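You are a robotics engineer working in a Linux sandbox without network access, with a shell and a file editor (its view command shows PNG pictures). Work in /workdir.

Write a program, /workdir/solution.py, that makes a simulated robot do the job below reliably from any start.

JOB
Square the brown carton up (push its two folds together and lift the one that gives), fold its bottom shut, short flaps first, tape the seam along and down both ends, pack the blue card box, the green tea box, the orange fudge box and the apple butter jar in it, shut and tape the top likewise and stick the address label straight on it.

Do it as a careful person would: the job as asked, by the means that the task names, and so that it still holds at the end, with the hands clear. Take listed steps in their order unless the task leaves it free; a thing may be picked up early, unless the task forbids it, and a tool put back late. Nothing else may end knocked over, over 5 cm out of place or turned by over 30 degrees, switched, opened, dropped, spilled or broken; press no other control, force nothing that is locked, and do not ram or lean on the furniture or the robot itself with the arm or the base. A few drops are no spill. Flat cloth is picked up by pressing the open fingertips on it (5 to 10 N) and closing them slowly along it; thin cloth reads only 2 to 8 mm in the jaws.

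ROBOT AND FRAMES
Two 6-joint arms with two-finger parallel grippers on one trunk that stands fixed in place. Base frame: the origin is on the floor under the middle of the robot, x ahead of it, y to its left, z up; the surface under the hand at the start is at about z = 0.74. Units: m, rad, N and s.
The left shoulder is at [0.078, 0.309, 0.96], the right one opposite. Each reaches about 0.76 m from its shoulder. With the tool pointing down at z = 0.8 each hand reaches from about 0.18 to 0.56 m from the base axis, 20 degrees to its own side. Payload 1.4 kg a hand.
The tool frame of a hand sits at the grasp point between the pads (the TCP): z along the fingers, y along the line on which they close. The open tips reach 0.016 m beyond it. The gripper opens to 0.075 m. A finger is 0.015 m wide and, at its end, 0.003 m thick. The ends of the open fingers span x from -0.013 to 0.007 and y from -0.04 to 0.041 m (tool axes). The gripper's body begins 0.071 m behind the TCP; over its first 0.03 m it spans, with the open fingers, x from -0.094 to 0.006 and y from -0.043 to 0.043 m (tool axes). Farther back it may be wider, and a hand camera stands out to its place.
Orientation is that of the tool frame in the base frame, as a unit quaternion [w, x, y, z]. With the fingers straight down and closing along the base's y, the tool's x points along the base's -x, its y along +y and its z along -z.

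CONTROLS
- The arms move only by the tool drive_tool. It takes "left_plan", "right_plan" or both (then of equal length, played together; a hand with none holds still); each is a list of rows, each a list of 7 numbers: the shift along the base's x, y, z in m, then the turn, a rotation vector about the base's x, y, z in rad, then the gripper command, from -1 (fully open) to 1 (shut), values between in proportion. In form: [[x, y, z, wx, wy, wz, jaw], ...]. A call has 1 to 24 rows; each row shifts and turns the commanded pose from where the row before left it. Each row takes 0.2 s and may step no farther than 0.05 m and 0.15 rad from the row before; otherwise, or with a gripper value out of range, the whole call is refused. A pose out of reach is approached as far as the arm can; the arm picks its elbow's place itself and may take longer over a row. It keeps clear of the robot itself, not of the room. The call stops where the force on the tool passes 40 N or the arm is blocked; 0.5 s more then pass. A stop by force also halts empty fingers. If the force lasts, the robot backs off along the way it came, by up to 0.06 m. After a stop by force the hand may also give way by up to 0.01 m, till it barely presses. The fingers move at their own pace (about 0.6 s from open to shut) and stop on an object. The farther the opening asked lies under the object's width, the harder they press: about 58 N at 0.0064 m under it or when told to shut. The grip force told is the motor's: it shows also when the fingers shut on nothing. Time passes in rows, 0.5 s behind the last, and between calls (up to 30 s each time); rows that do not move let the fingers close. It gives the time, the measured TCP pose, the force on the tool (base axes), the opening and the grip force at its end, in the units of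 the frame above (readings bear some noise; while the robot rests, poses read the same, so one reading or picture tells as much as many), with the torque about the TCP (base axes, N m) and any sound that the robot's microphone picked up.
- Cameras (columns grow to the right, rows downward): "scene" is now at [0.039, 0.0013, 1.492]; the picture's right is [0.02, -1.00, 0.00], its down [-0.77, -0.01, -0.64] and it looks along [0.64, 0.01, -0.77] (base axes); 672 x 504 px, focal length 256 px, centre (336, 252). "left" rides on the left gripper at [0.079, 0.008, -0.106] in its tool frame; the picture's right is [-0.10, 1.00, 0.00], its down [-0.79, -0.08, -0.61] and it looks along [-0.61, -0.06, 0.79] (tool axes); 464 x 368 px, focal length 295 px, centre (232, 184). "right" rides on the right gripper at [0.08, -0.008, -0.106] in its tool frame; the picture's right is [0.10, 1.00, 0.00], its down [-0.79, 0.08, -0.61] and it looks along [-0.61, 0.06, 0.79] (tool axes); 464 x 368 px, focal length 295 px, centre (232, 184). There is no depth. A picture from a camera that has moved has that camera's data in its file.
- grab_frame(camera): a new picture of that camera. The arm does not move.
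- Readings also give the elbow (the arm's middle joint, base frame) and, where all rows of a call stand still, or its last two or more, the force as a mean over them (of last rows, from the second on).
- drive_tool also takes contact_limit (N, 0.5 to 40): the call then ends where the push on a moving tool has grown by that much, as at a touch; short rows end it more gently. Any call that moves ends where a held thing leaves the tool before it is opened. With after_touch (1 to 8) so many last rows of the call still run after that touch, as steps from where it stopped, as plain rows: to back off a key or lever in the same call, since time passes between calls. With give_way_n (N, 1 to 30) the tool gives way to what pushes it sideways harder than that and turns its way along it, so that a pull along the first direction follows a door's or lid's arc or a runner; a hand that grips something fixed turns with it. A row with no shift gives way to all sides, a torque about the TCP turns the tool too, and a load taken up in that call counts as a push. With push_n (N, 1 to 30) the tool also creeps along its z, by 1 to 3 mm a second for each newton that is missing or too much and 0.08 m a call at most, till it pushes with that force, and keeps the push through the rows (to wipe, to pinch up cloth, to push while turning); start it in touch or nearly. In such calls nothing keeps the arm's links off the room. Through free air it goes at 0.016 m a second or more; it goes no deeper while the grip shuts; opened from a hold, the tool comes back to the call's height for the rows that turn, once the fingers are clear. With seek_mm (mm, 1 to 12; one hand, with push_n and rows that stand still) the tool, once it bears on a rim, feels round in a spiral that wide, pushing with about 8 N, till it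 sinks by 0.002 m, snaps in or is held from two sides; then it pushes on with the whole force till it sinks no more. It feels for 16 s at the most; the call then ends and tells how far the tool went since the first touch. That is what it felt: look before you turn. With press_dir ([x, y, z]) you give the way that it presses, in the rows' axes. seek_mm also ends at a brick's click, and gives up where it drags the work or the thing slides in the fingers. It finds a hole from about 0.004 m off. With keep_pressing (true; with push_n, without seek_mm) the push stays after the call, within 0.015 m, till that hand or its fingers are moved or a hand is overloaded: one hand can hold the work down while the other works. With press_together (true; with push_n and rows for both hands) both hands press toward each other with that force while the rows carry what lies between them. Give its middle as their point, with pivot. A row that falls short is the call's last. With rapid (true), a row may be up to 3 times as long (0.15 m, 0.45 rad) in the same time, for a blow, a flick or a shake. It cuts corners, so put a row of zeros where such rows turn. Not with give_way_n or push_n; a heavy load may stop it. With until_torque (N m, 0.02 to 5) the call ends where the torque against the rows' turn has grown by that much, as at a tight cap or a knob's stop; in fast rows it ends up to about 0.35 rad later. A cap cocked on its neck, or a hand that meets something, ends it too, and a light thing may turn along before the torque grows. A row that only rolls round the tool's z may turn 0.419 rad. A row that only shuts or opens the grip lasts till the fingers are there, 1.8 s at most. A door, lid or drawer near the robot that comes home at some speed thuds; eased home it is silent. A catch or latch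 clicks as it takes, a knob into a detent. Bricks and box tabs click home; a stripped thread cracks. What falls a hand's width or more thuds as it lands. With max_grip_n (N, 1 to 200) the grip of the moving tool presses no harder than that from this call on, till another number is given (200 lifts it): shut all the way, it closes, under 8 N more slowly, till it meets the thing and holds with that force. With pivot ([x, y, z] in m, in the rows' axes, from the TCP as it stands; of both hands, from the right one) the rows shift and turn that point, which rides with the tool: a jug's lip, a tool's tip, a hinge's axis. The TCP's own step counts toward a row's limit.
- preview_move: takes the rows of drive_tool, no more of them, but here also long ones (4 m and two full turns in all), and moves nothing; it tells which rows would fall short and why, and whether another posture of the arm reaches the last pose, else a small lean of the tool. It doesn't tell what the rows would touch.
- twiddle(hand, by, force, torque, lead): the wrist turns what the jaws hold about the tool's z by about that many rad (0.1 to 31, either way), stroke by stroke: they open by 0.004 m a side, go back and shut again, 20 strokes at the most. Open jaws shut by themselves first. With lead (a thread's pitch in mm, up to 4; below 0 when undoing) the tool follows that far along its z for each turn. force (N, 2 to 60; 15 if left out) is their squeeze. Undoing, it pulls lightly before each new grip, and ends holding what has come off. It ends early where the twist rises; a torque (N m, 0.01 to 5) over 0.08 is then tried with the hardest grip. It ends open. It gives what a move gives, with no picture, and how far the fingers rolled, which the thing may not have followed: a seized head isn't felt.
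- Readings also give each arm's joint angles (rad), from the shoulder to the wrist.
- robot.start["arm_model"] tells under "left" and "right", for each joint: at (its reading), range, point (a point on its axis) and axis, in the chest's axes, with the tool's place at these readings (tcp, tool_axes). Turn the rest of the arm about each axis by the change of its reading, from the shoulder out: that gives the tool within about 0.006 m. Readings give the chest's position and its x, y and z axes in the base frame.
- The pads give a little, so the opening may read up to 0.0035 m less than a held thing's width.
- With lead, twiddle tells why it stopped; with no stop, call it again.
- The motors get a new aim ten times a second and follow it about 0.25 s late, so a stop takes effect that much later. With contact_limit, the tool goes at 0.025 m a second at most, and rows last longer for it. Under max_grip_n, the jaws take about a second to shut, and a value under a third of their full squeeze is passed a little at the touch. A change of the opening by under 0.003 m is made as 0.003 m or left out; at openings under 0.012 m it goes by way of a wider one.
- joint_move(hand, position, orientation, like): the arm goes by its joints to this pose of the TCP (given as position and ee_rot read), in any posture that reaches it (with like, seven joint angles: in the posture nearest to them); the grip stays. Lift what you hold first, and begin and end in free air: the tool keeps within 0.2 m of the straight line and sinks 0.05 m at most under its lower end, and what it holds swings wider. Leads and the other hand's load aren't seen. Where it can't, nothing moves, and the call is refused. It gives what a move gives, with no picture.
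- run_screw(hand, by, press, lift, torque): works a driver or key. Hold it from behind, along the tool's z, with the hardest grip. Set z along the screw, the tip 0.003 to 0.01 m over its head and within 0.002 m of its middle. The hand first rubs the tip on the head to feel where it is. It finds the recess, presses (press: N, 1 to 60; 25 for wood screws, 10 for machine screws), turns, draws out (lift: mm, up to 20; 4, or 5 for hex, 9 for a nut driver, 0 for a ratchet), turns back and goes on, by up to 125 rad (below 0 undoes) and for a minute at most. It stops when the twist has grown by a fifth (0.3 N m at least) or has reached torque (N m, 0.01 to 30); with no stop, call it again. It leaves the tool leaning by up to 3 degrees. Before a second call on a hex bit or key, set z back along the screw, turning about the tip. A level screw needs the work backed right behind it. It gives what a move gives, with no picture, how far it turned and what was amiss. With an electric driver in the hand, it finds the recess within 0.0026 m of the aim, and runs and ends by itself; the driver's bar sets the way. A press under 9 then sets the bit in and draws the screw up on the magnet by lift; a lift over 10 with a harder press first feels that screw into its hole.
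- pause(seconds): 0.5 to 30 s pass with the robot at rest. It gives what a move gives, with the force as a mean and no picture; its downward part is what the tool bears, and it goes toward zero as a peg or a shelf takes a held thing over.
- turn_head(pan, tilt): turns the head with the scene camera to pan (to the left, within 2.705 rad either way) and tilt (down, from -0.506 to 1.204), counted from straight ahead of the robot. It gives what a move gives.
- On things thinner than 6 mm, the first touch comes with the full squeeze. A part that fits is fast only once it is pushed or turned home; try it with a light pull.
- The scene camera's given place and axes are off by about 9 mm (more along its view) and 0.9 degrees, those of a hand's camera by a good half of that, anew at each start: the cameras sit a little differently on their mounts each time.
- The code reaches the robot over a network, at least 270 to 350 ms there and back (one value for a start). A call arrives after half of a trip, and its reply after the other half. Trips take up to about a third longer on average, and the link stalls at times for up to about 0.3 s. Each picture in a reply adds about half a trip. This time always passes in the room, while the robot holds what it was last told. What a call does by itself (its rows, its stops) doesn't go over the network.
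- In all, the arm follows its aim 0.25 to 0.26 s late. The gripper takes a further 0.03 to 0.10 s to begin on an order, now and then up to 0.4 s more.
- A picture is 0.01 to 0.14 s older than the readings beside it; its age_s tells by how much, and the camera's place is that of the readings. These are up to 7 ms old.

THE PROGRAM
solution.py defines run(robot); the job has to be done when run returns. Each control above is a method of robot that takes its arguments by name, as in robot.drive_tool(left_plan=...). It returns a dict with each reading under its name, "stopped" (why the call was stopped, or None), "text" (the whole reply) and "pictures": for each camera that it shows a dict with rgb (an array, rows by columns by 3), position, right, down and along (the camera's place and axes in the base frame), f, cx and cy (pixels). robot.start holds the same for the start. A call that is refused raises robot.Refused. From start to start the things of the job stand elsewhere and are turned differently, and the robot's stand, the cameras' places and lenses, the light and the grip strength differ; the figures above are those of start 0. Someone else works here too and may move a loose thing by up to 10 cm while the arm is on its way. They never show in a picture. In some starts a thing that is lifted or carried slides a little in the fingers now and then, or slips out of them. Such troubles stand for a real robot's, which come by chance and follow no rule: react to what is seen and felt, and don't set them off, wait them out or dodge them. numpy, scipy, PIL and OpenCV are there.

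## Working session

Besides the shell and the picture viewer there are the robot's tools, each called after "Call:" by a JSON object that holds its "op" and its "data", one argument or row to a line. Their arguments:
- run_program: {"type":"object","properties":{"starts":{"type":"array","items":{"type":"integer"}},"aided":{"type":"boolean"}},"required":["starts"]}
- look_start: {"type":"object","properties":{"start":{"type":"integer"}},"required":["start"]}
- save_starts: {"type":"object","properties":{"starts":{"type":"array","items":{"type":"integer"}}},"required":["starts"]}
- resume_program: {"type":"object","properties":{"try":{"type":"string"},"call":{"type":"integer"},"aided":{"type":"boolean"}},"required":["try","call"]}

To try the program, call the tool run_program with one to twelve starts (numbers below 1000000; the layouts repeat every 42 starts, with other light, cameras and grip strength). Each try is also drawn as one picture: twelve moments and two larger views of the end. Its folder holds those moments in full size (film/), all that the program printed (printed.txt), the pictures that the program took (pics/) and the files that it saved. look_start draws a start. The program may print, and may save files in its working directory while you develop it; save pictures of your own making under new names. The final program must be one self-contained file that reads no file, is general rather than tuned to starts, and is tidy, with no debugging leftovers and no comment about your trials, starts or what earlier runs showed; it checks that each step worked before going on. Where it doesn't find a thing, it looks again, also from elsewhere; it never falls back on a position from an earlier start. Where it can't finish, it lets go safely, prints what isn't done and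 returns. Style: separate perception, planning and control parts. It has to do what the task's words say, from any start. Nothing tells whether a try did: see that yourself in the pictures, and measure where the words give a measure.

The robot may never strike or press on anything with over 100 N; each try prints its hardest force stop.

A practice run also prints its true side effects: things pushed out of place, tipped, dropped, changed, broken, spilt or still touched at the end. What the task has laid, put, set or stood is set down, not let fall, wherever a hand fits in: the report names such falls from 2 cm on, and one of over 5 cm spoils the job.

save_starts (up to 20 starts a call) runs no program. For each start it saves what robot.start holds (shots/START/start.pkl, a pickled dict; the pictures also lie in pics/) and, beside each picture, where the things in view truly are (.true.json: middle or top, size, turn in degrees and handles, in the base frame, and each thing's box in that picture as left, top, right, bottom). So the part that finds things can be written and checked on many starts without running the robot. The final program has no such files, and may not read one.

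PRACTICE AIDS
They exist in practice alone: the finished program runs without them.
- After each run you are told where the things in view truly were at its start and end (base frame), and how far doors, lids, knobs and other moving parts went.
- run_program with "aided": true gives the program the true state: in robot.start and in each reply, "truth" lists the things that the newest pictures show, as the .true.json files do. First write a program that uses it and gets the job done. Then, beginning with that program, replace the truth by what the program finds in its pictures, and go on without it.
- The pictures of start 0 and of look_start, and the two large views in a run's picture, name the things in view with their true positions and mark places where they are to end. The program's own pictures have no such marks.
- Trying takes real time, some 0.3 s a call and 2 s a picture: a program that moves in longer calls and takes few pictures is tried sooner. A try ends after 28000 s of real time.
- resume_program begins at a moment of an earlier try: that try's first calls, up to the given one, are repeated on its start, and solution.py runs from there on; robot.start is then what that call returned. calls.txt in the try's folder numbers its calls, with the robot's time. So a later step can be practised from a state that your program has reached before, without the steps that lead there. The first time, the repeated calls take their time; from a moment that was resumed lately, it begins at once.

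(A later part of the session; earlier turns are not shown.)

```bash
cd /workdir && python - <<'E'
from ed import *
between('65','    def at_bottom(carton):','    work = Carton(','''    def sealing(carton, later):
        hemmed_in = not is_feasible(plan_raising, replace(carton, x=0.45, y=-0.21, yaw=0, standing=False), carton, room)
        return plan_sealing(carton, table, room) + Plan(cost=later.cost + 20 * hemmed_in)

    def at_bottom(carton):
        return sealing(carton, plan_tumble(replace(carton, **SHUT), Carton(0.48, -0.12, 5), Room([], [])))

    def at_top(carton):
        return sealing(carton, plan_stowing(GOODS[1], carton, room)
                       + plan_labelling(scene.feeder, replace(carton, **SHUT), scene.room(scene.feeder, *loose)))

''')
E
python build.py; (OMP_NUM_THREADS=1 timeout 570 python t_places.py $(seq 0 2 41) > p0.txt & OMP_NUM_THREADS=1 timeout 570 python t_places.py $(seq 1 2 41) > p1.txt; wait); sort -n p0.txt p1.txt | cut -c1-130
```

```text
 0  L746,215 c1 49 -22  -7 | 45 -11  38 | 47 -11  38 stay q2 g2 60 -63  20 clear bL pack BGOA 20s
 1 Pr L640,204 c2 46 -17   0 | 44 -11  38 | 47 -11  38      g1 q2 55 -61  20 clear aL pack BGOA 17s
 2  L638,263 c3 47 -14  -7 | 44 -11  38 | 47 -11  38 stay q3 g2 58 -58  20 clear  pack BGOA 16s
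 3  L680,197 c7 48 -19  11 | 44 -11  38 | 47 -11  38 stay g1 q7 55 -66  20 clear gLbL pack BgOA 21s
 4  L685,227 c5 45 -15   5 | 44 -11  38 | 47 -11  38      q5 g2 58 -58  20 clear aL pack bGOA 16s
 5  L764,178 c2 46 -17   0 | 44 -11  38 | 47 -11  38      g1 q2 63 -53  30 clear  pack BGOA 15s
 6 Pr L638,203  !! {'there is no room to move the thing': 1440, 'the left hand has no room for the move': 72, 'the right hand has 
 7  L642,242 c2 46 -17   0 | 44 -11  38 | 47 -11  38      g1 q3 58 -58  20 clear aL pack BGOA 16s
 8 Pr L640,229 c5 45 -17   0 | 44 -11  38 | 47 -11  38      q5 g2 58 -63  20 clear bLaLgL pack bGOA 18s
 9 Pr L640,210 c2 46 -17   0 | 44 -11  38 | 47 -11  38      g1 q2 55 -61  20 clear aL pack BGOA 16s
10  L727,194 c7 47 -27   0 | 44 -11  38 | 47 -13  38 stay q7 g2 58 -66  20 clear gLaLbL pack bGOA 21s
11 Pr L640,190 c2 46 -17   0 | 44 -11  38 | 47 -11  38      g1 q2 55 -61  20 clear aL pack bGOA 15s
12  L669,234 c3 46 -17   5 | 44 -11  38 | 47 -11  38      q3 g2 58 -66  20 clear gLaLbR pack bGOA 17s
13  L635,270 c9 41 -29  -6 | 44 -11  38 | 47 -13  38 stay q9 g2 58 -66  20 clear gLaLbL pack BGOA 23s
14 Pr L640,234 c8 44 -19   5 | 44 -11  38 | 48 -13  38      g1 q8 55 -66  20 clear  pack bGOA 22s
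15  L730,191 c4 45 -17  -5 | 44 -11  38 | 47 -11  38      q4 g2 60 -61  20 clear bLaL pack bGOA 16s
16  L722,194 c3 45 -15   5 | 44 -11  38 | 47 -13  38      g1 q3 63 -56  30 clear  pack bGOA 16s
17 Pr L568,256 c9 40 -17  -5 | 42 -13  34 | 42  -9  34      q9 g2 55 -63  20 clear  pack BGOA 32s
18  L755,215 c2 49 -19   0 | 45 -13  34 | 47 -15  34      q2 g2 58 -66  20 clear oLgLbLaL pack BGOA 23s
19  L677,191 c2 45 -17   3 | 44 -11  38 | 47 -11  38 stay g1 q2 58 -63  20 clear aL pack BGOA 16s
20  L761,169 c2 46 -17   0 | 44 -11  38 | 47 -13  38      g1 q2 60 -63  20 clear bLaR pack BGOA 16s
21 Pr L640,194 c2 46 -17   0 | 44 -11  38 | 47 -11  38      g1 q2 50 -63  20 clear aLbL pack BGOa 19s
22 Pr L640,180 c2 46 -17   0 | 44 -11  38 | 47 -11  38      g1 q3 60 -53  30 clear  pack BGOA 16s
23  L677,190 c5 48 -19   0 | 44 -11  38 | 47 -13  38      q5 g2 53 -71  10 clear gLoLbL pack BgOA 19s
24  L656,208 c4 45 -17  -5 | 44 -11  38 | 47 -13  38      q4 g2 58 -63  20 clear aL pack bgOA 17s
25 Pr L631,196 c3 45 -17   0 | 44 -11  38 | 47 -11  38      g1 q3 58 -53  30 clear  pack bGOA 16s
26  L789,183 c2 49 -19   0 | 45 -11  38 | 47 -15  34      q2 g2 60 -63  20 clear gLaR pack BGOA 21s
27 Pr L622,207 c3 45 -17   0 | 44 -11  38 | 47 -11  38      g1 q3 55 -58  30 clear oL pack BGoa 16s
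28  L671,207 c3 45 -17   0 | 44 -11  38 | 47 -11  38      g1 q3 60 -53  30 clear aL pack bGOA 16s
29 Pr L608,211 c3 44 -15  -5 | 44 -11  38 | 45 -13  34      g1 q3 50 -53  40 clear aL pack bGOA 18s
30  L644,219 c2 46 -17   0 | 44 -11  38 | 47 -11  38      g1 q3 60 -53  30 clear oL pack bGOA 16s
31 Pr L601,217 c5 43 -17   0 | 44 -11  38 | 45 -13  34      g1 q5 55 -58  20 clear  pack bGOA 17s
32  L733,194 c3 45 -13  -5 | 44 -11  38 | 47 -13  38      q3 g2 65 -53  30 clear aRbL pack BGOA 17s
33  L642,230 c2 46 -17   0 | 44 -11  38 | 47 -11  38      q3 g2 55 -61  20 clear aLoL pack bGOA 17s
34  L695,188 c5 45 -17  -5 | 44 -11  38 | 47 -11  38      g1 q5 53 -58  20 clear aL pack bGOA 18s
35 Pr L640,201 c2 46 -17   0 | 44 -11  38 | 47 -11  38      g1 q3 60 -53  30 clear aL pack BGOA 17s
36 Pr L588,208 c7 42 -15   0 | 42 -13  34 | 44 -11  34      g1 q7 58 -53  40 clear aLbL pack BGOa 25s
37  L649,215 c3 45 -15   5 | 44 -11  38 | 47 -11  38      q3 g2 58 -63  20 clear bRaR pack bGOA 17s
38  L759,179 c2 45 -17  -5 | 44 -11  38 | 47 -13  38      g1 q2 60 -61  20 clear bL*aL pack BGOA 18s
39  L703,181 c3 45 -17   0 | 44 -11  38 | 47 -11  38      g1 q3 60 -56  30 clear aL pack BGOA 17s
40 Pr L640,232 c5 45 -19  -5 | 44 -11  38 | 47 -13  38      q5 g2 58 -63  20 clear aL pack bGOA 23s
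41  L669,202 c5 45 -23 -10 | 44 -11  38 | 47 -13  38      q5 g2 58 -66  20 clear gLoLbL pack bGOA 30s
```

```bash
cd /workdir && ls src && wc -l src/*.py && cat src/65_places.py && ls runs | tail -15
```

```text
10_geometry.py
20_robot.py
30_things.py
40_perception.py
50_planning.py
60_scripts.py
65_places.py
70_control.py
75_eye.py
80_job.py
hook.py
   155 src/10_geometry.py
   146 src/20_robot.py
   294 src/30_things.py
   440 src/40_perception.py
   244 src/50_planning.py
   503 src/60_scripts.py
   167 src/65_places.py
   234 src/70_control.py
   117 src/75_eye.py
   695 src/80_job.py
    70 src/hook.py
  3065 total
# ======================================================================================
# Planning: where each step is done
# ======================================================================================

SHUT = dict(near=90.0, right=90.0, far=90.0, left=90.0)


def stage(table):
    """A ball (x, y, z, radius) round the place where the left hand passes goods to the right."""
    return np.array([(max(0.33, table.x + 0.06), 0.075, TABLE_Z, 0.085)])


def around(thing, xs, ys, yaws, scales=(0.05, 0.05, 15)):
    """Other places for a thing, each with a cost that grows with its distance."""
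    return [(np.sum((V(x - thing.x, y - thing.y, yaw - thing.yaw) / scales) ** 2),
             replace(thing, x=x, y=y, yaw=yaw)) for x in xs for y in ys for yaw in yaws]


def resting(table, points, least):
    if table.inset(points).min() < least:
        raise Setback('the place is too near the table\'s edge')


def in_the_way(thing, needed, margin=0.02):
    """Whether a thing comes near any of some balls (x, y, z, radius)."""
    return min((box.distance(needed[:, :3]) - needed[:, 3]).min() for box in thing.boxes()) < margin


def plan_sealing(carton, table, room):
    """Closing and taping the upper end of the standing carton."""
    resting(table, carton.panels()[:4].reshape(-1, 3), -0.005)
    plan = plan_steadying(carton, carton, room)
    short = plan_short_flaps(carton, room, plan.paths[2][-1:])
    return (plan + short + plan_near_flap(carton, room, short.paths[2])
            + plan_long_flaps(replace(carton, near=SPRUNG), room, short.paths[2]) + plan_taping(carton, GUN_GRASP, room))


XS, YS = np.arange(0.345, 0.53, 0.015), np.arange(-0.25, -0.02, 0.02)


def plan_turning(carton, upright, table, room):
    """A place to lay the half shut carton from which it can be stood upright, and both moves."""
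    def turning(tube):
        resting(table, tube.frame.at(-0.131, V(-0.112, 0.112), 0), 0.008)
        return plan_tumble(carton, tube, room) + plan_raising(tube, upright, room)
    return cheapest(around(Carton(0.46, -0.13, 10, shear=90, tail_shut=True), XS, YS, (-10, 0, 10, 20), (0.08, 0.08, 30)),
                    turning, 15)


@dataclass
class Places:
    """The carton as it is to lie or stand for each stage, and the space needed till it first stands, and later."""
    flat: Carton
    upturned: Carton
    upright: Carton
    opening: np.ndarray
    sealing: np.ndarray

    @property
    def needed(self):
        return np.vstack([self.opening, self.sealing])


def choose_places(scene):
    """Places for all stages, as if the goods and the gun were out of the way."""
    table, start = scene.table, scene.carton
    loose = [start, scene.gun, *scene.goods.values()]
    room = scene.room(*loose)

    def squaring(flat):
        resting(table, flat.frame.at(V(-0.146, -0.111), V(0, -0.29), 0), 0.012)
        plan = sweep(room, flat.points()) + plan_squaring(flat, room)
        plan += plan_raising(replace(flat, x=flat.x + NUDGE + 0.004, shear=90), upturned, room)
        return plan if flat is start else plan + plan_drag(start, flat, room)

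    def sealing(carton, later):
        hemmed_in = not is_feasible(plan_raising, replace(carton, x=0.45, y=-0.21, yaw=0, standing=False), carton, room)
        return plan_sealing(carton, table, room) + Plan(cost=later.cost + 20 * hemmed_in)

    def at_bottom(carton):
        return sealing(carton, plan_tumble(replace(carton, **SHUT), Carton(0.48, -0.12, 5), Room([], [])))

    def at_top(carton):
        return sealing(carton, plan_stowing(GOODS[1], carton, room)
                       + plan_labelling(scene.feeder, replace(carton, **SHUT), scene.room(scene.feeder, *loose)))

    work = Carton(0.43, -0.12, 38, standing=True, shear=90)
    upturned, bottom = cheapest(around(work, XS, YS, (34, 38, 42), (0.05, 0.05, 10)), at_bottom, 25)
    upright, top = cheapest(around(replace(work, x=0.45, tail_shut=True), XS, YS, (34, 38, 42), (0.06, 0.06, 10)), at_top, 25)
    turn = plan_turning(replace(upturned, **SHUT), upright, table, room)[1]
    options = around(replace(start, x=0.45, y=-0.14, yaw=0), np.arange(0.395, 0.53, 0.01), np.arange(-0.29, -0.02, 0.02),
                     range(-20, 16, 5), (0.1, 0.1, 25))
    options = [(cost + (max(flat.y - table.y - 0.14, 0) / 0.04) ** 2, flat) for cost, flat in [(-1.5, start)] + options]
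    flat, square = cheapest(options, squaring, 30)
    needed = [balls[balls[:, 2] - balls[:, 3] < TABLE_Z + 0.09] for balls in (square.swept(), (bottom + turn + top).swept())]
    return Places(flat, upturned, upright, *needed)


def plan_gun_parking(scene, needed, carton=None):
    """The nearest place for the gun that is out of the way, and from which it can be taken up to tape a given carton."""
    gun, room = scene.gun, scene.room(scene.gun)

    def parking(target):
        resting(scene.table, target.frame.place(np.array([NIL, Gun.ROLL, Gun.CENTRE])), 0.04)
        if in_the_way(target, needed):
            raise Setback('there is no place for the tape gun')
        lifting = plan_gun_lift(target, scene.room(gun, scene.carton).holding(*carton.boxes())).cost if carton else 0
        return Plan(cost=lifting) + (Plan() if target is gun else plan_gun_slide(gun, target, room))
    options = around(gun, np.arange(0.4, 0.7, 0.025), np.arange(-0.71, -0.4, 0.025), range(0, 71, 10), (0.15, 0.15, 60))
    return cheapest([(-2, gun)] + options, parking)[0]


def plan_gun_clearing(scene, places):
    """A place for the gun that leaves the carton room to open and, if it can be, needs no second move."""
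    if not in_the_way(scene.gun, places.opening):
        return scene.gun
    with suppress(Setback):
        return plan_gun_parking(scene, places.needed, places.upturned)
    return plan_gun_parking(scene, places.opening)


def plan_gun_return(gun, home, room):
    """The place nearest to where the gun first lay to which it can be slid back."""
    steps = np.arange(-0.1, 0.101, 0.0125)
    options = [(cost + (turn / 24) ** 2, place.recentred(home.yaw)) for turn in range(-24, 25, 8)
               for cost, place in around(replace(home, yaw=home.yaw + turn), home.x + steps, home.y + steps, [home.yaw + turn])]
    return cheapest(options, lambda target: plan_gun_slide(gun, target, room), 1)[0]


def plan_fetching(good, scene, carton):
    """The move of a good to the stage when the carton stands open for it. The other goods can make way."""
    room = scene.room(scene.carton, scene.gun, *scene.goods.values()).holding(*carton.boxes())
    options = around(good, *stage(scene.table).T[:2], good.yaw + good.turns(30), (np.inf, np.inf, 120))
    return cheapest(options, lambda target: by_either_hand(lambda arm: plan_move(arm, good, target, room)), 1)[1]


def plan_clearing(good, scene, needed, carton):
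    """The nearest place for a good that is out of the way and from which it can be fetched, and the move there."""
    room = scene.room(good)

    def clearing(target, margin):
        resting(scene.table, target.points(), margin / 3)
        if room.space(target.points()).min() < margin + 0.005 or in_the_way(target, needed, margin):
            raise Setback(f'there is no place for the {good.name}')
        return (by_either_hand(lambda arm: plan_move(arm, good, target, room))
                + Plan(cost=plan_fetching(target, scene, carton).cost / 2))
    options = around(good, np.arange(0.23, 0.68, 0.02), np.arange(-0.02, 0.46, 0.02), good.yaw + good.turns(45), (0.2, 0.2, 120))
    with suppress(Setback):
        return cheapest(options, lambda target: clearing(target, 0.03), 6)
    return cheapest(options, lambda target: clearing(target, 0.015), 12)


def plan_passing(good, scene):
    """A place from which the right hand can pack a good, and the move there."""
    room = scene.room(good)

    def passing(target):
        resting(scene.table, target.points(), 0)
        if room.space(target.points()).min() < 0.025:
            raise Setback(f'there is no place for the {good.name}')
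        onward = Plan(cost=plan_packing(target, scene.carton, scene.room(good, scene.carton)).cost)
        return by_either_hand(lambda arm: plan_move(arm, good, target, room)) + onward
    yaws = good.yaw + good.turns(30)
    return cheapest(around(replace(good, x=0.32, y=0.09), np.arange(0.24, 0.44, 0.018), np.arange(-0.02, 0.2, 0.02),
                           yaws, (0.08, 0.06, 150)), passing, 12)


106_start89
107_start81
108_start81
109_start100
109_start101
109_start90
109_start91
109_start92
109_start93
109_start94
109_start95
109_start96
109_start97
109_start98
109_start99
```

```bash
cd /workdir && cat t_places.py && cat why.py && cat t_l6c.py
```

```text
from core import *
import pickle,time,sys
LAY=pickle.load(open('layouts.pkl','rb'))
def scene(n):
    tb,lf,fd,gun,ct,*G=LAY[n]; ct=Carton(*ct); tb=Table(*tb)
    lf=Leaflet(*lf) if lf else Leaflet(tb.x+.42,tb.y-.02,0)
    gun=Gun(*gun) if gun else Gun(max(tb.x+.36,ct.x+.14),ct.y-.43,0)
    return Scene(tb,lf,None,Feeder(*fd),gun,ct,{g.name:replace(g,x=x,y=y,yaw=w) for g,(x,y,w) in zip(GOODS,G)})
import core,collections
_cheapest=core.cheapest
def cheapest(options,planner,compare=10):
    C=collections.Counter()
    def p(o):
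        try: return planner(o)
        except Setback as e: C[str(e)[:60]]+=1; raise
    try: return _cheapest(options,p,compare)
    except Setback:
        if len(options)>2: raise Setback(str(dict(C)))
        raise
core.cheapest=cheapest
f=lambda t:'%2.0f %3.0f %3.0f'%(t.x*100,t.y*100,t.yaw)
if __name__=='__main__':
  for n in map(int,sys.argv[1:]) if sys.argv[1:] else range(42):
    import os; E=eval(os.environ.get('E','[0]*6')); C=Calibration(); u=np.r_[np.radians(E)/C.ZEROS,0,0,0]
    for a in ARMS: a.errors=C.errors(a,np.r_[[0]*6,u,u])
    S=scene(n); t=time.time(); out='%2d '%n
    try:
        d=min(.64-S.leaflet.x,.036)
        if d>=.01:
            try: pp=plan_push(S.leaflet,d,S.room(S.leaflet)); S.leaflet=replace(S.leaflet,x=S.leaflet.x+d); out+='P'+pp.paths[0].arm.name[0]
            except Setback as e: out+='[%s]'%e
        out+=' L%3.0f,%3.0f '%(S.leaflet.x*1000,(S.table.x+.65-S.leaflet.x)*1000)
        P=choose_places(S); z=plan_squaring(P.flat,S.room(S.carton,S.gun,*S.goods.values())); out+='c%.0f '%z.cost; out+=' | '.join(f(c) for c in(P.flat,P.upturned,P.upright))+(' stay' if P.flat is S.carton else '     ')
        home=S.gun; c0=S.carton
        try: S.gun=plan_gun_clearing(S,P); out+=' g1' if S.gun is not home else ''
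        except Setback: S.carton=P.flat; S.gun=plan_gun_clearing(S,P); out+=' cg1'
        if S.carton is c0 and P.flat is not c0: plan_drag(c0,P.flat,S.room(c0,*S.goods.values()))
        S.carton=P.flat; out+=' q%.0f'%plan_squaring(P.flat,S.room(P.flat,*S.goods.values())).cost
        S.carton=P.upturned
        try: g=plan_gun_parking(S,P.sealing,P.upturned); out+=' g2' if g is not S.gun else ''; S.gun=g; out+=' '+f(g)
        except Setback: out+=' PULL'
        S.carton=c0; out+=' clear '
        for g in sorted(S.goods.values(),key=lambda g:-g.y):
            if in_the_way(g,P.needed) or not is_feasible(plan_fetching,g,S,P.upright): out+='' if in_the_way(g,P.needed) else '*'; S.goods[g.name],pl=plan_clearing(g,S,P.needed,P.upright); out+=g.name[0]+pl.paths[0].arm.name[0].upper()
        S.carton=P.upright; out+=' pack '
        for name in STOWAGE:
            g=S.goods[name]
            try: plan_packing(g,S.carton,S.room(g,S.carton)); out+=name[0]
            except Setback:
                try: plan_passing(g,S)
                except Setback:
                    for o in list(S.goods.values()):
                        if o is not g and in_the_way(o,stage(S.table)): S.goods[o.name],_=plan_clearing(o,S,stage(S.table),P.upright); out+='(%s)'%o.name[0]
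                    plan_passing(g,S)
                out+=name[0].upper()
            del S.goods[name]
    except Setback as e:
        import traceback; out+=' !! %s %s'%(e,[fr.name for fr in traceback.extract_tb(e.__traceback__)][1:3])
    print(out,'%.0fs'%(time.time()-t),flush=True)
import core
from core import *
_choose=core.choose
def explain(costs,*phases):
    arm=phases[0][1].arm
    M=np.array([p.aims()[1].min(-1) for _,p in phases]); m=M.min(0)
    ok=np.flatnonzero(m>.02)
    if not len(ok):
        i=m.argmax(); k=M[:,i].argmin(); q,mm=phases[k][1][i].aims(); j=mm.argmin()
        print(arm.name,'no reach: best variant',i,'phase',k,'key',j,'margin %.2f'%m[i],q[j].round(2)); return _choose(costs,*phases)
    C=np.array([r.clearance(arm,p[ok].joints()[0],p.gaps.max(),p.held).min(-1) for r,p in phases]); c=C.min(0)
    tot=np.ravel(costs)[ok]+4*np.maximum(1-m[ok]/.25,0)**2+np.where(c>0,tightness(c),100-c*100)
    n=tot.argmin(); i=ok[n]; k=C[:,n].argmin(); r,p=phases[k]; p=p[i]; q=p.joints()[0]; j=r.clearance(arm,q,p.gaps.max(),p.held).argmin()
    ce,ra=arm.balls(q[j],p.gaps.max(),p.held); best=(9,)
    for name,B,skip in(('fix',[PLATFORM,TRUNK],0),('box',r.boxes,0),('touch',r.touched,1)):
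        for b,box in enumerate(B):
            d=box.distance(ce)-ra
            if skip: d[:FINGER_BALLS]=9; d[len(HAND):-14]=9
            best=min(best,(round(d.min(),3),name,b,int(d.argmin())))
    for rad,tree in r.balls:
        d=tree.query(ce)[0]-ra-rad-.008; best=min(best,(round(d.min(),3),'arm',0,int(d.argmin())))
    b=best[3]; ball=HAND[b,:3] if b<len(HAND) else 'held' if b<len(ra)-14 else 'link%d'%(b-len(ra)+14)
    print(arm.name,'variant',LAST[:,i,0],'of',len(ok),'own %.1f margin %.2f (ph %d)'%(np.ravel(costs)[i],m[i],M[:,i].argmin()),'phase',k,'key',j,float(best[0]),best[1:3],ball)
    return _choose(costs,*phases)
_choices=core.choices
def ch(*v):
    global LAST; LAST=_choices(*v); return LAST
def on(): core.choose=explain; core.choices=ch
def off(): core.choose=_choose; core.choices=_choices
if __name__=='__main__':
    import sys,t_map; on()
    for a in sys.argv[1:]:
        n,c=a.split(':'); print('--',a)
        try: print('cost %.1f'%t_map.F[n](Carton(*eval(c))).cost)
        except Setback as e: print(e)
from t_places import *
S=scene(6); S.leaflet=replace(S.leaflet,x=.638); loose=[S.carton,S.gun,*S.goods.values()]; room=S.room(*loose)
def test(*fs):
    out=''
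    for k,f in fs:
        try: f()
        except Setback as e: e=str(e); out+=k+('l' if 'left' in e else 'r' if 'right' in e else 't')+('#' if 'room' in e else '.')
    return out or 'OK'
up=Carton(*eval(sys.argv[1]),standing=True,shear=90,**SHUT); top=Carton(*eval(sys.argv[2]),standing=True,shear=90,tail_shut=True); ys=np.arange(-.15,-.26,-.02)
for yaw in (-10,0,10,20,30):
    print('yaw',yaw,ys*100)
    for x in np.arange(.40,.53,.03):
        print('%.2f'%x,*['%-7s'%test(('T',lambda:plan_tumble(up,t,room)),('R',lambda:plan_raising(t,top,room))) for y in ys for t in [Carton(x,y,yaw,shear=90,tail_shut=True)]])
```

```bash
cd /workdir && cat > t_l6d.py <<'E'
from t_places import *
S=scene(6); S.leaflet=replace(S.leaflet,x=.638); loose=[S.carton,S.gun,*S.goods.values()]; room=S.room(*loose)
print(S.table,S.carton,S.feeder,S.gun)
def test(*fs):
    out=''
    for k,f in fs:
        try: f()
        except Setback as e: e=str(e); out+=k+('l' if 'left' in e else 'r' if 'right' in e else 't')+('#' if 'room' in e else '.')
    return out or 'OK'
up=Carton(*eval(sys.argv[1]),standing=True,shear=90); ys=np.arange(-.25,-.38,-.02)
for yaw in (-20,-10,0,10):
    print('yaw',yaw,ys*100)
    for x in np.arange(.395,.50,.025):
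        print('%.3f'%x,*['%-13s'%test(('E',lambda:resting(S.table,t.frame.at(V(-0.146, -0.111), V(0, -0.29), 0), 0.012)),('S',lambda:plan_squaring(t,room)),('R',lambda:plan_raising(replace(t,x=t.x+NUDGE+.004,shear=90),up,room)),('D',lambda:plan_drag(S.carton,t,room))) for y in ys for t in [replace(S.carton,x=x,y=y,yaw=yaw)]])
E
OMP_NUM_THREADS=1 timeout 500 python t_l6d.py .42,-.19,34; grep -n "def plan_squaring" -A48 src/60_scripts.py
```

```text
Table(x=np.float64(0.1913385597208228), y=np.float64(-0.3007079180725608), yaw=np.float64(-0.3151104908951153)) Carton(x=np.float64(0.4205620630933707), y=np.float64(-0.2672627895432029), yaw=-8.0, standing=False, shear=2.0, near=0.0, right=0.0, far=0.0, left=0.0, tail_shut=False) Feeder(x=np.float64(0.49200000000000005), y=np.float64(0.014), yaw=0.0) Gun(x=np.float64(0.5711587366139781), y=np.float64(-0.6470389157150765), yaw=np.float64(9.163614404559747))
yaw -20 [-25. -27. -29. -31. -33. -35. -37.]
0.395 Et.           Et.           Et.           Et.           Et.           Et.           Et.          
0.420 OK            OK            OK            OK            OK            OK            OK           
0.445 OK            OK            OK            OK            OK            OK            Rl.          
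0.470 Rt#           Rt#           St#Rt#        St#Rt#        St#Rt#        St#Rl.        St#Rl.       
0.495 St#Rt#        St#Rt#        St#Rt#        St#Rt#        St#Rl.        St#Rl.        St#Rl.       
yaw -10 [-25. -27. -29. -31. -33. -35. -37.]
0.395 OK            OK            OK            Sl#           Sl#           Sl#           Sl#Rl#       
0.420 OK            OK            OK            OK            OK            OK            OK           
0.445 OK            OK            OK            OK            OK            OK            Rl.          
0.470 OK            OK            OK            OK            OK            Rt#           Sl#Rl.       
0.495 St#Rt#        St#Rt#        St#Rt#        St#Rt#        St#Rt#        St#Rl.        Sl#Rl.       
yaw 0 [-25. -27. -29. -31. -33. -35. -37.]
0.395 Sl#           Sl#           Sl#           Sl#Rl#        Sl#Rl#        Sl#Rl#        Sl.Rl#       
0.420 OK            OK            OK            Sl#           Sl#Rl#        Sl#Rl#        Sl.Rl#       
0.445 OK            OK            OK            OK            OK            OK            Sl.Rl.       
0.470 St#Rt#        St#Rt#        St#Rt#        St#Rt#        St#Rt#        Sl#Rl.        Sl.Rl.       
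0.495 St#Rt#        St#Rt#        St#Rt#        St#Rt#        St#Rl.        Sl.Rl.        Sl.Rl.       
yaw 10 [-25. -27. -29. -31. -33. -35. -37.]
0.395 Sl#Rl#        Sl#Rl#        Sl#Rl#        Sl#Rl#        Sl#Rl#        Sl.Rl#        Sl.Rl.       
0.420 Sl#           Sl#Rl#        Sl#Rl#        Sl#Rl#        Sl.Rl#        Sl.Rl#        Sl.Rl.       
0.445 St#           St#           St#Rl#        Sr.Rl#        Sl.Rl#        Sl.Rl.        Sl.Rl.       
0.470 St#Rt#        St#Rt#        Sr.Rt#        Sr.Rl#        Sl.Rl#        Sl.Rl.        Sl.Rl.       
0.495 St#Rt#        Sr.Rt#        Sr.Rt#        Sl.Rt#        Sl.Rl.        Sl.Rl.        Sl.Rl.       
92:def plan_squaring(flat, room, most=137):
93-    """The left fingertip pins the ledge of the lower flap; the right one pushes the far fold up."""
94-    lead = -Carton.WALL / 2 - Carton.FLAP
95-    lean, left, y, eased = choices((30, 26), (-20, -30, -40, -48), (-0.02, 0.005, 0.025), (0, 8))
96-
97-    def pin(ahead, heights, pushes=NIL, upright=0):
98-        """Once it pins the ledge, the hand leans back out of the way of the flaps."""
99-        turn = Rx(left) @ tilted(lean - eased * upright, 0, -90)
100-        return room, Path(LEFT, vectors(lead + np.array(ahead), y, heights), turn, 0, pushes).within(flat.frame)
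101-    plan = choose((30 - lean) / 2.5 + eased / 10 + ((left + 20) / 40) ** 2 + 15 * (y + 0.02),
102-                  pin(-0.015, V(0.06, 0.006, 0), downward([0, 0, 12]), 1),
103-                  pin([-0.015, NUDGE + 0.004], 0.006, upright=V(1, 0)),
104-                  pin([NUDGE + 0.004], 0.003, downward(12)),
105-                  pin([0.012, -0.005, -0.008, -0.02], V(0.007, 0.03, 0.12, 0.19), upright=V(0, 1, 1, 1)))
106-
107-    lean, roll = choices((0, -8, 8, 16), (0, -25, 25))
108-    shared = room.beside(plan.paths[2])
109-
110-    def fold(shear, clear=0.0, force=0.0):
111-        over = ramp(shear, 100, 130)
112-        y = -0.11 - 0.16 * cosd(shear) - 0.0035 * sind(shear) + over * 0.015 * cosd(shear) - 0.002 * (1 - over)
113-        z = 0.0035 + 0.16 * sind(shear) - 0.0035 * cosd(shear) - over * 0.015 * sind(shear) - 0.012 * (1 - over)
114-        points = vectors(lead + 0.02 + 0.06 * over, y - clear, np.maximum(z, 0) + np.maximum(clear - 0.015, 0) * 3)
115-        return shared, Path(RIGHT, points, tilted(lean, 22, roll), 0, vectors(0, force, 0)).within(flat.frame)
116-    start = flat.shear if flat.shear > 12 else 0.0
117-    arc = np.r_[start + V(2, 5, 8, 12, 16), np.arange(start + 22, most, 8), most]
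118-    plan += choose((lean / 10) ** 2 + (roll / 25) ** 2,
119-                   fold(start, V(0.035, 0.015, 0.011, -0.004), V(0, 0, 0, 6 if start == 0 else 0)),
120-                   fold(arc, 0, np.interp(arc, (0, 20, 60), (6, 5, 1.5))),
121-                   fold(np.r_[np.linspace(most, 75, 7), 75], V(0, 0, 0, 0, 0, 0, 0, 0.025)))
122-    shapes = np.vstack([replace(flat, shear=shear).points() for shear in (2, 60, 100, most)])
123-    return plan + sweep(room, shapes + flat.frame.along(NUDGE, 0, 0))
124-
125-
126-def plan_raising(tube, target, room, first=28):
127-    """The left hand hooks the upper lead flap of the lying carton, pinches it and stands the carton on its tail."""
128-    tail = Carton.WALL / 2 + (0.002 if tube.tail_shut else Carton.FLAP)
129-    long, high = tail + Carton.WALL / 2 + Carton.FLAP, Carton.WIDE + Carton.CARD
130-    askew, last, along = choices((0, 25, 38, 50), (88, 81), (0, 0.04))
131-    hinge = vectors(Carton.FLAP - long, along, high - Carton.CARD / 2)
132-    turn = Rz(-askew) @ tilted(90, 0, -90)
133-
134-    def tipped(angles, shares, lift=0.0):
135-        """Frames on the edge on which the carton stands."""
136-        frames = tube.toward(target, shares)
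137-        return frames.child(vectors(tail * (1 - shares) - high / 2 * shares, 0, lift), Ry(angles))
138-
139-    def slack(angles):
140-        """The lift that keeps the tail off the table even if it lags."""
```

```bash
cd /workdir && grep -n "^def cheapest" -A22 src/50_planning.py; sed -n 140,175p src/60_scripts.py; cat > t_l6e.py <<'E'
from t_places import *
import t_places
c0=core.cheapest
def ch(o,p,n=10):
    r=c0(o,p,n)
    if len(o)>20: print(f(r[0]),r[1].cost)
    return r
core.cheapest=ch
S=scene(6); S.leaflet=replace(S.leaflet,x=.638)
choose_places(S)
E
OMP_NUM_THREADS=1 timeout 500 python t_l6e.py 2>&1 | tail -22
```

```text
218:def cheapest(options, planner, compare=10):
219-    """The best option and its plan among the first few, by their own costs, that can be planned."""
220-    plans, trouble = [], Setback('there is no place for the move')
221-    for cost, option in sorted(options, key=lambda pair: pair[0]):
222-        try:
223-            plans.append((option, planner(option) + Plan(cost=cost)))
224-        except Setback as setback:
225-            trouble = setback
226-        if len(plans) == compare:
227-            break
228-    if not plans:
229-        raise trouble
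230-    return min(plans, key=lambda pair: pair[1].cost)
231-
232-
233-def is_feasible(planner, *arguments):
234-    try:
235-        planner(*arguments)
236-    except Setback:
237-        return False
238-    return True
239-
240-
        """The lift that keeps the tail off the table even if it lags."""
        lagging = np.clip(heading(V(high, long, 0)), angles - 16, angles)
        return 0.008 + long * (sind(lagging) - sind(angles)) + high * (cosd(lagging) - cosd(angles))

    def phase(angles, shares, lift=0.0, over=0.0, back=0.0, gap=OPEN):
        """The hand tips from its first to its last pitch; beyond that the flap bends."""
        edge = tipped(angles, shares, lift).place(hinge) + tipped(np.minimum(angles, last), shares).along(-Carton.FLAP, 0, 0)
        points = vectors(0.012, 0, over) - np.asarray(back)[..., None] * turn[..., 2]
        return room, Path(LEFT, points, turn, gap, spot=NIL).within(Frame(edge, tipped(np.clip(angles, first, last), shares).axes))
    parts = np.linspace(0, 1, 7)
    gaps = np.interp(parts, (0, 0.5, 1), (OPEN, 0.022, 0.014))      # narrow before the carton topples by itself
    rising, shares = first + (last - first) * parts, sind(90 * parts)
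    plan = choose((askew / 55) ** 2 + (88 - last) / 7 + 12 * along,
                  phase(0, 0, over=V(0.02, 0.025), back=V(0.06, 0)),
                  phase(first * parts, 0, over=gaps / 2 - 0.0015, gap=gaps),
                  phase(first, 0, over=0.002, gap=0),
                  phase(rising, shares, slack(rising), gap=0),
                  phase(last + (90 - last) * parts, 1, slack(last) * (1 - parts) - 0.006 * parts, gap=0),
                  phase(90, 1, over=0.012, back=V(0, 0.045)))
    body = tube.frame.child(V(tail, 0, 0)).local(tube.points())
    return plan + sweep(room, tipped(np.r_[first / 2, first + (90 - first) * parts], np.r_[0, shares]).place(body[:, None]))


def plan_ends(frames, room, rise=0.05):
    """Clamp the carton's end walls between the edges of the outer pads and take it through frames."""
    plan = Plan()
    first, last = (Frame(frames.origin[i], frames.axes[i]) for i in (0, -1))
    for arm in ARMS:
        inward, lean = choices((35, 28, 42), range(-10, 61, 10))

        def phase(frame, out, up=0.0, force=0.0):
            return room, Path(arm, vectors(0, arm.side * (Carton.LONG / 2 + 0.0018 + out), up),
                              tilted(lean, -arm.side * inward), OPEN, vectors(0, -arm.side * force, 0.13 * force),
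                              (0, arm.side * OPEN / 2, 0.014)).within(frame)
        plan += choose((inward - 35) ** 2 / 100 + (lean / 70) ** 2,
                       phase(first, V(0.03, 0.015, 0, 0), V(rise, 0, 0, 0), V(0, 0, 0, 5)),
  File "/workdir/core.py", line 1854, in squaring
    plan = sweep(room, flat.points()) + plan_squaring(flat, room)
           ~~~~~^^^^^^^^^^^^^^^^^^^^^
  File "/workdir/core.py", line 1249, in sweep
    raise Setback('there is no room to move the thing')
core.Setback: there is no room to move the thing

During handling of the above exception, another exception occurred:

Traceback (most recent call last):
  File "/workdir/t_l6e.py", line 10, in <module>
    choose_places(S)
    ~~~~~~~~~~~~~^^^
  File "/workdir/core.py", line 1876, in choose_places
    flat, square = cheapest(options, squaring, 30)
                   ~~~~~~~~^^^^^^^^^^^^^^^^^^^^^^^
  File "/workdir/t_l6e.py", line 5, in ch
    r=c0(o,p,n)
  File "/workdir/t_places.py", line 18, in cheapest
    if len(options)>2: raise Setback(str(dict(C)))
                       ^^^^^^^^^^^^^^^^^^^^^^^^^^^
core.Setback: {'there is no room to move the thing': 1440, 'the left hand has no room for the move': 72, 'the right hand has no room for the move': 29, "the place is too near the table's edge": 28}
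```

```bash
cd /workdir && OMP_NUM_THREADS=1 timeout 500 python t_l6e.py 2>&1 | head -5
```

```text
40 -13  38 46.408246192144894
45 -21  34 29.888566998542643
47 -19   0 8.631189385938573
Traceback (most recent call last):
  File "/workdir/t_places.py", line 16, in cheapest
```

```bash
cd /workdir && python - <<'E'
from ed import *
sub('65',"""        hemmed_in = not is_feasible(plan_raising, replace(carton, x=0.45, y=-0.21, yaw=0, standing=False), carton, room)
        return plan_sealing(carton, table, room) + Plan(cost=later.cost + 20 * hemmed_in)
""","""        plan_raising(replace(carton, x=0.45, y=-0.21, yaw=0, standing=False), carton, room)
        return plan_sealing(carton, table, room) + Plan(cost=later.cost)
""")
sub('65',"""    def sealing(carton, later):
""","""    def sealing(carton, later):
        \"\"\"Sealing at a place to which the carton can be raised.\"\"\"
""")
E
python build.py; OMP_NUM_THREADS=1 timeout 500 python t_places.py 6 0 1
```

```text
 6 Pr L638,203  !! {'there is no room to move the thing': 266, 'the right hand has no room for the move': 87, 'the left hand has no room for the move': 4, 'the right hand has no reach for the move': 110, 'the left hand has no reach for the move': 1} ['choose_places', 'cheapest'] 15s
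 0  L746,215 c1 49 -22  -7 | 45 -11  38 | 47 -11  38 stay q2 g2 60 -63  20 clear bL pack BGOA 20s
 1 Pr L640,204 c2 46 -17   0 | 44 -11  38 | 47 -11  38      g1 q2 55 -61  20 clear aL pack BGOA 17s
```

```bash
cd /workdir && cat > t_l6f.py <<'E'
from t_places import *
S=scene(6); S.leaflet=replace(S.leaflet,x=.638); loose=[S.carton,S.gun,*S.goods.values()]; room=S.room(*loose)
def test(*fs):
    out=''
    for k,f in fs:
        try: f()
        except Setback as e: e=str(e); out+=k+('l' if 'left' in e else 'r' if 'right' in e else 't')+('#' if 'room' in e else '.')
    return out or 'OK'
ys=np.arange(-.11,-.26,-.02)
for yaw in (34,38):
    print('yaw',yaw,ys*100)
    for x in np.arange(.39,.47,.015):
        print('%.3f'%x,*['%-13s'%test(('S',lambda:plan_sealing(t,S.table,room)),('A',lambda:plan_raising(replace(t,x=.45,y=-.21,yaw=0,standing=False),t,room)),('B',lambda:plan_raising(replace(t,x=.45,y=-.26,yaw=0,standing=False),t,room)),('T',lambda:plan_tumble(replace(t, **SHUT), Carton(0.48, -0.12, 5), Room([], [])))) for y in ys for t in [Carton(x,y,yaw,standing=True,shear=90)]])
E
OMP_NUM_THREADS=1 timeout 500 python t_l6f.py
```

```text
yaw 34 [-11. -13. -15. -17. -19. -21. -23. -25.]
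0.390 St#At#Bt#     At#Bt#        At#Bt#        Sl#At#        Sr.           Sr.Tr#        Sr.Tr#        Sr.Tr.       
0.405 St#At#Bt#     At#Bt#        At#Bt#        At#Bt#        Sl#At#Tr#     Sr.Tr#        Sr.Tr#        Sr.Bl.Tr.    
0.420 St#At#Bt#     St#At#Bt#     St#At#Bt#     At#Bt#        At#Tr#        Tr#           Tr#           Sr.Al.Bl.Tr. 
0.435 St#At#Bt#     St#At#Bt#     St#At#Bt#     St#At#Bt#     At#Tr#        Tr#           Al.Bl.Tr#     Sl#Al.Bl.Tr. 
0.450 St#At#Bt#     St#At#Bt#     St#At#Bt#     St#At#Bt#Tr#  At#Tr#        Tr#           Al.Bl.Tr#     Sl#Al.Bl.Tr. 
0.465 St#At#Bt#     St#At#Bt#     St#At#Bt#     St#At#Bt#Tr#  At#Tr#        Al.Bl.Tr#     Al.Bl.Tr#     Sl#Al.Bl.Tr. 
yaw 38 [-11. -13. -15. -17. -19. -21. -23. -25.]
0.390 At#Bt#        At#Bt#        Sl#At#Bt#     Sl#At#        Sr.Tr#        Sr.Tr#        Sr.Tr.        Sr.Tr.       
0.405 St#At#Bt#     At#Bt#        At#Bt#        At#Bt#        At#Tr#        Sr.Tr#        Sr.Tr.        Sr.Bl.Tr.    
0.420 St#At#Bt#     St#At#Bt#     St#At#Bt#     At#Bt#Tr#     At#Tr#        Tr#           Sr.Tr.        Sr.Al.Bl.Tr. 
0.435 St#At#Bt#     St#At#Bt#     St#At#Bt#     At#Bt#Tr#     At#Tr#        Tr#           Sl#Bl.Tr.     Sr.Al.Bl.Tr. 
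0.450 St#At#Bt#     St#At#Bt#     St#At#Bt#     St#At#Bt#Tr#  At#Tr#        Tr#           Sl#Al.Bl.Tr.  Sr.Al.Bl.Tr. 
0.465 St#At#Bt#     St#At#Bt#     St#At#Bt#     St#At#Bt#Tr#  At#Tr#        Al.Bl.Tr#     Sl#Al.Bl.Tr.  Sr.Al.Bl.Tr. 
```

```bash
cd /workdir && python - <<'E'
from ed import *
sub('65',"replace(carton, x=0.45, y=-0.21, yaw=0, standing=False)","replace(carton, x=0.45, y=min(-0.21, carton.y - 0.07), yaw=0, standing=False)")
sub('65',"Carton(0.48, -0.12, 5), Room([], [])","Carton(0.48, min(-0.12, carton.y), 5), Room([], [])")
E
python build.py; OMP_NUM_THREADS=1 timeout 500 python t_places.py 6 0 ; OMP_NUM_THREADS=1 python t_l6c.py .42,-.19,34 .435,-.19,34
```

```text
 6 Pr L638,203 c5 42 -27  -8 | 45 -21  34 | 45 -21  34 stay g1 q5 55 -66  20 clear aLbL pack BGOa 67s
 0  L746,215 c1 49 -22  -7 | 45 -11  38 | 47 -11  38 stay q2 g2 60 -63  20 clear bL pack BGOA 20s
yaw -10 [-15. -17. -19. -21. -23. -25.]
0.40 Tr#Rt#  Tr#     Tt#     Tt#     Tt#     Tt#    
0.43 Tr#Rt#  Tr#     Tr#     OK      OK      OK     
0.46 Tr#Rt#  Tr#     OK      OK      OK      OK     
0.49 Tr#Rt#  OK      OK      OK      OK      OK     
0.52 Tt#Rt#  Tt#Rt#  OK      OK      OK      OK     
yaw 0 [-15. -17. -19. -21. -23. -25.]
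0.40 Tr#Rt#  Tt#Rt#  Tt#     Tt#     Tt#     Tt#    
0.43 Tr#Rt#  Rt#     OK      OK      OK      OK     
0.46 Tr#Rt#  Rt#     OK      OK      OK      OK     
0.49 Tt#Rt#  Rt#     OK      OK      OK      OK     
0.52 Tt#Rt#  Rt#     OK      OK      OK      OK     
yaw 10 [-15. -17. -19. -21. -23. -25.]
0.40 Tt#Rt#  Tt#Rl#  Tt#Rl#  Tt#Rl#  Tt#Rl#  Tt#Rl# 
0.43 Tt#Rt#  Rt#     OK      OK      OK      OK     
0.46 Tt#Rt#  Rt#     OK      OK      OK      OK     
0.49 Tt#Rt#  Rt#     OK      OK      OK      OK     
0.52 Tt#Rt#  Rt#     OK      OK      OK      OK     
yaw 20 [-15. -17. -19. -21. -23. -25.]
0.40 Tt#Rl#  Tt#Rl#  Tt#Rl#  Tt#Rl#  Tt#Rl#  Tt#Rl# 
0.43 Tt#Rt#  Tt#Rt#  Tt#Rl#  Tt#Rl#  Tt#Rl#  Tt#Rl# 
0.46 Tt#Rt#  Rt#     OK      OK      Rl#     Rl#    
0.49 Tt#Rt#  Rt#     OK      OK      OK      Rl#    
0.52 Tt#Rt#  Rt#     OK      OK      OK      OK     
yaw 30 [-15. -17. -19. -21. -23. -25.]
0.40 Tt#Rl#  Tt#Rl#  Tt#Rl#  Tr.Rl#  Tr.Rl#  Tr.Rl# 
0.43 Tt#Rl#  Tt#Rl#  Tt#Rl#  Tt#Rl#  Tr.Rl#  Tr.Rl# 
0.46 Tt#Rt#  Rt#     Rl#     Rl#     Rl#     Tr.Rl# 
0.49 Tt#Rt#  Rt#     Rl#     Rl#     Rl#     Tr.Rl# 
0.52 Tt#Rt#  Rt#     OK      Rl#     Rl#     Tt#Rl# 
```

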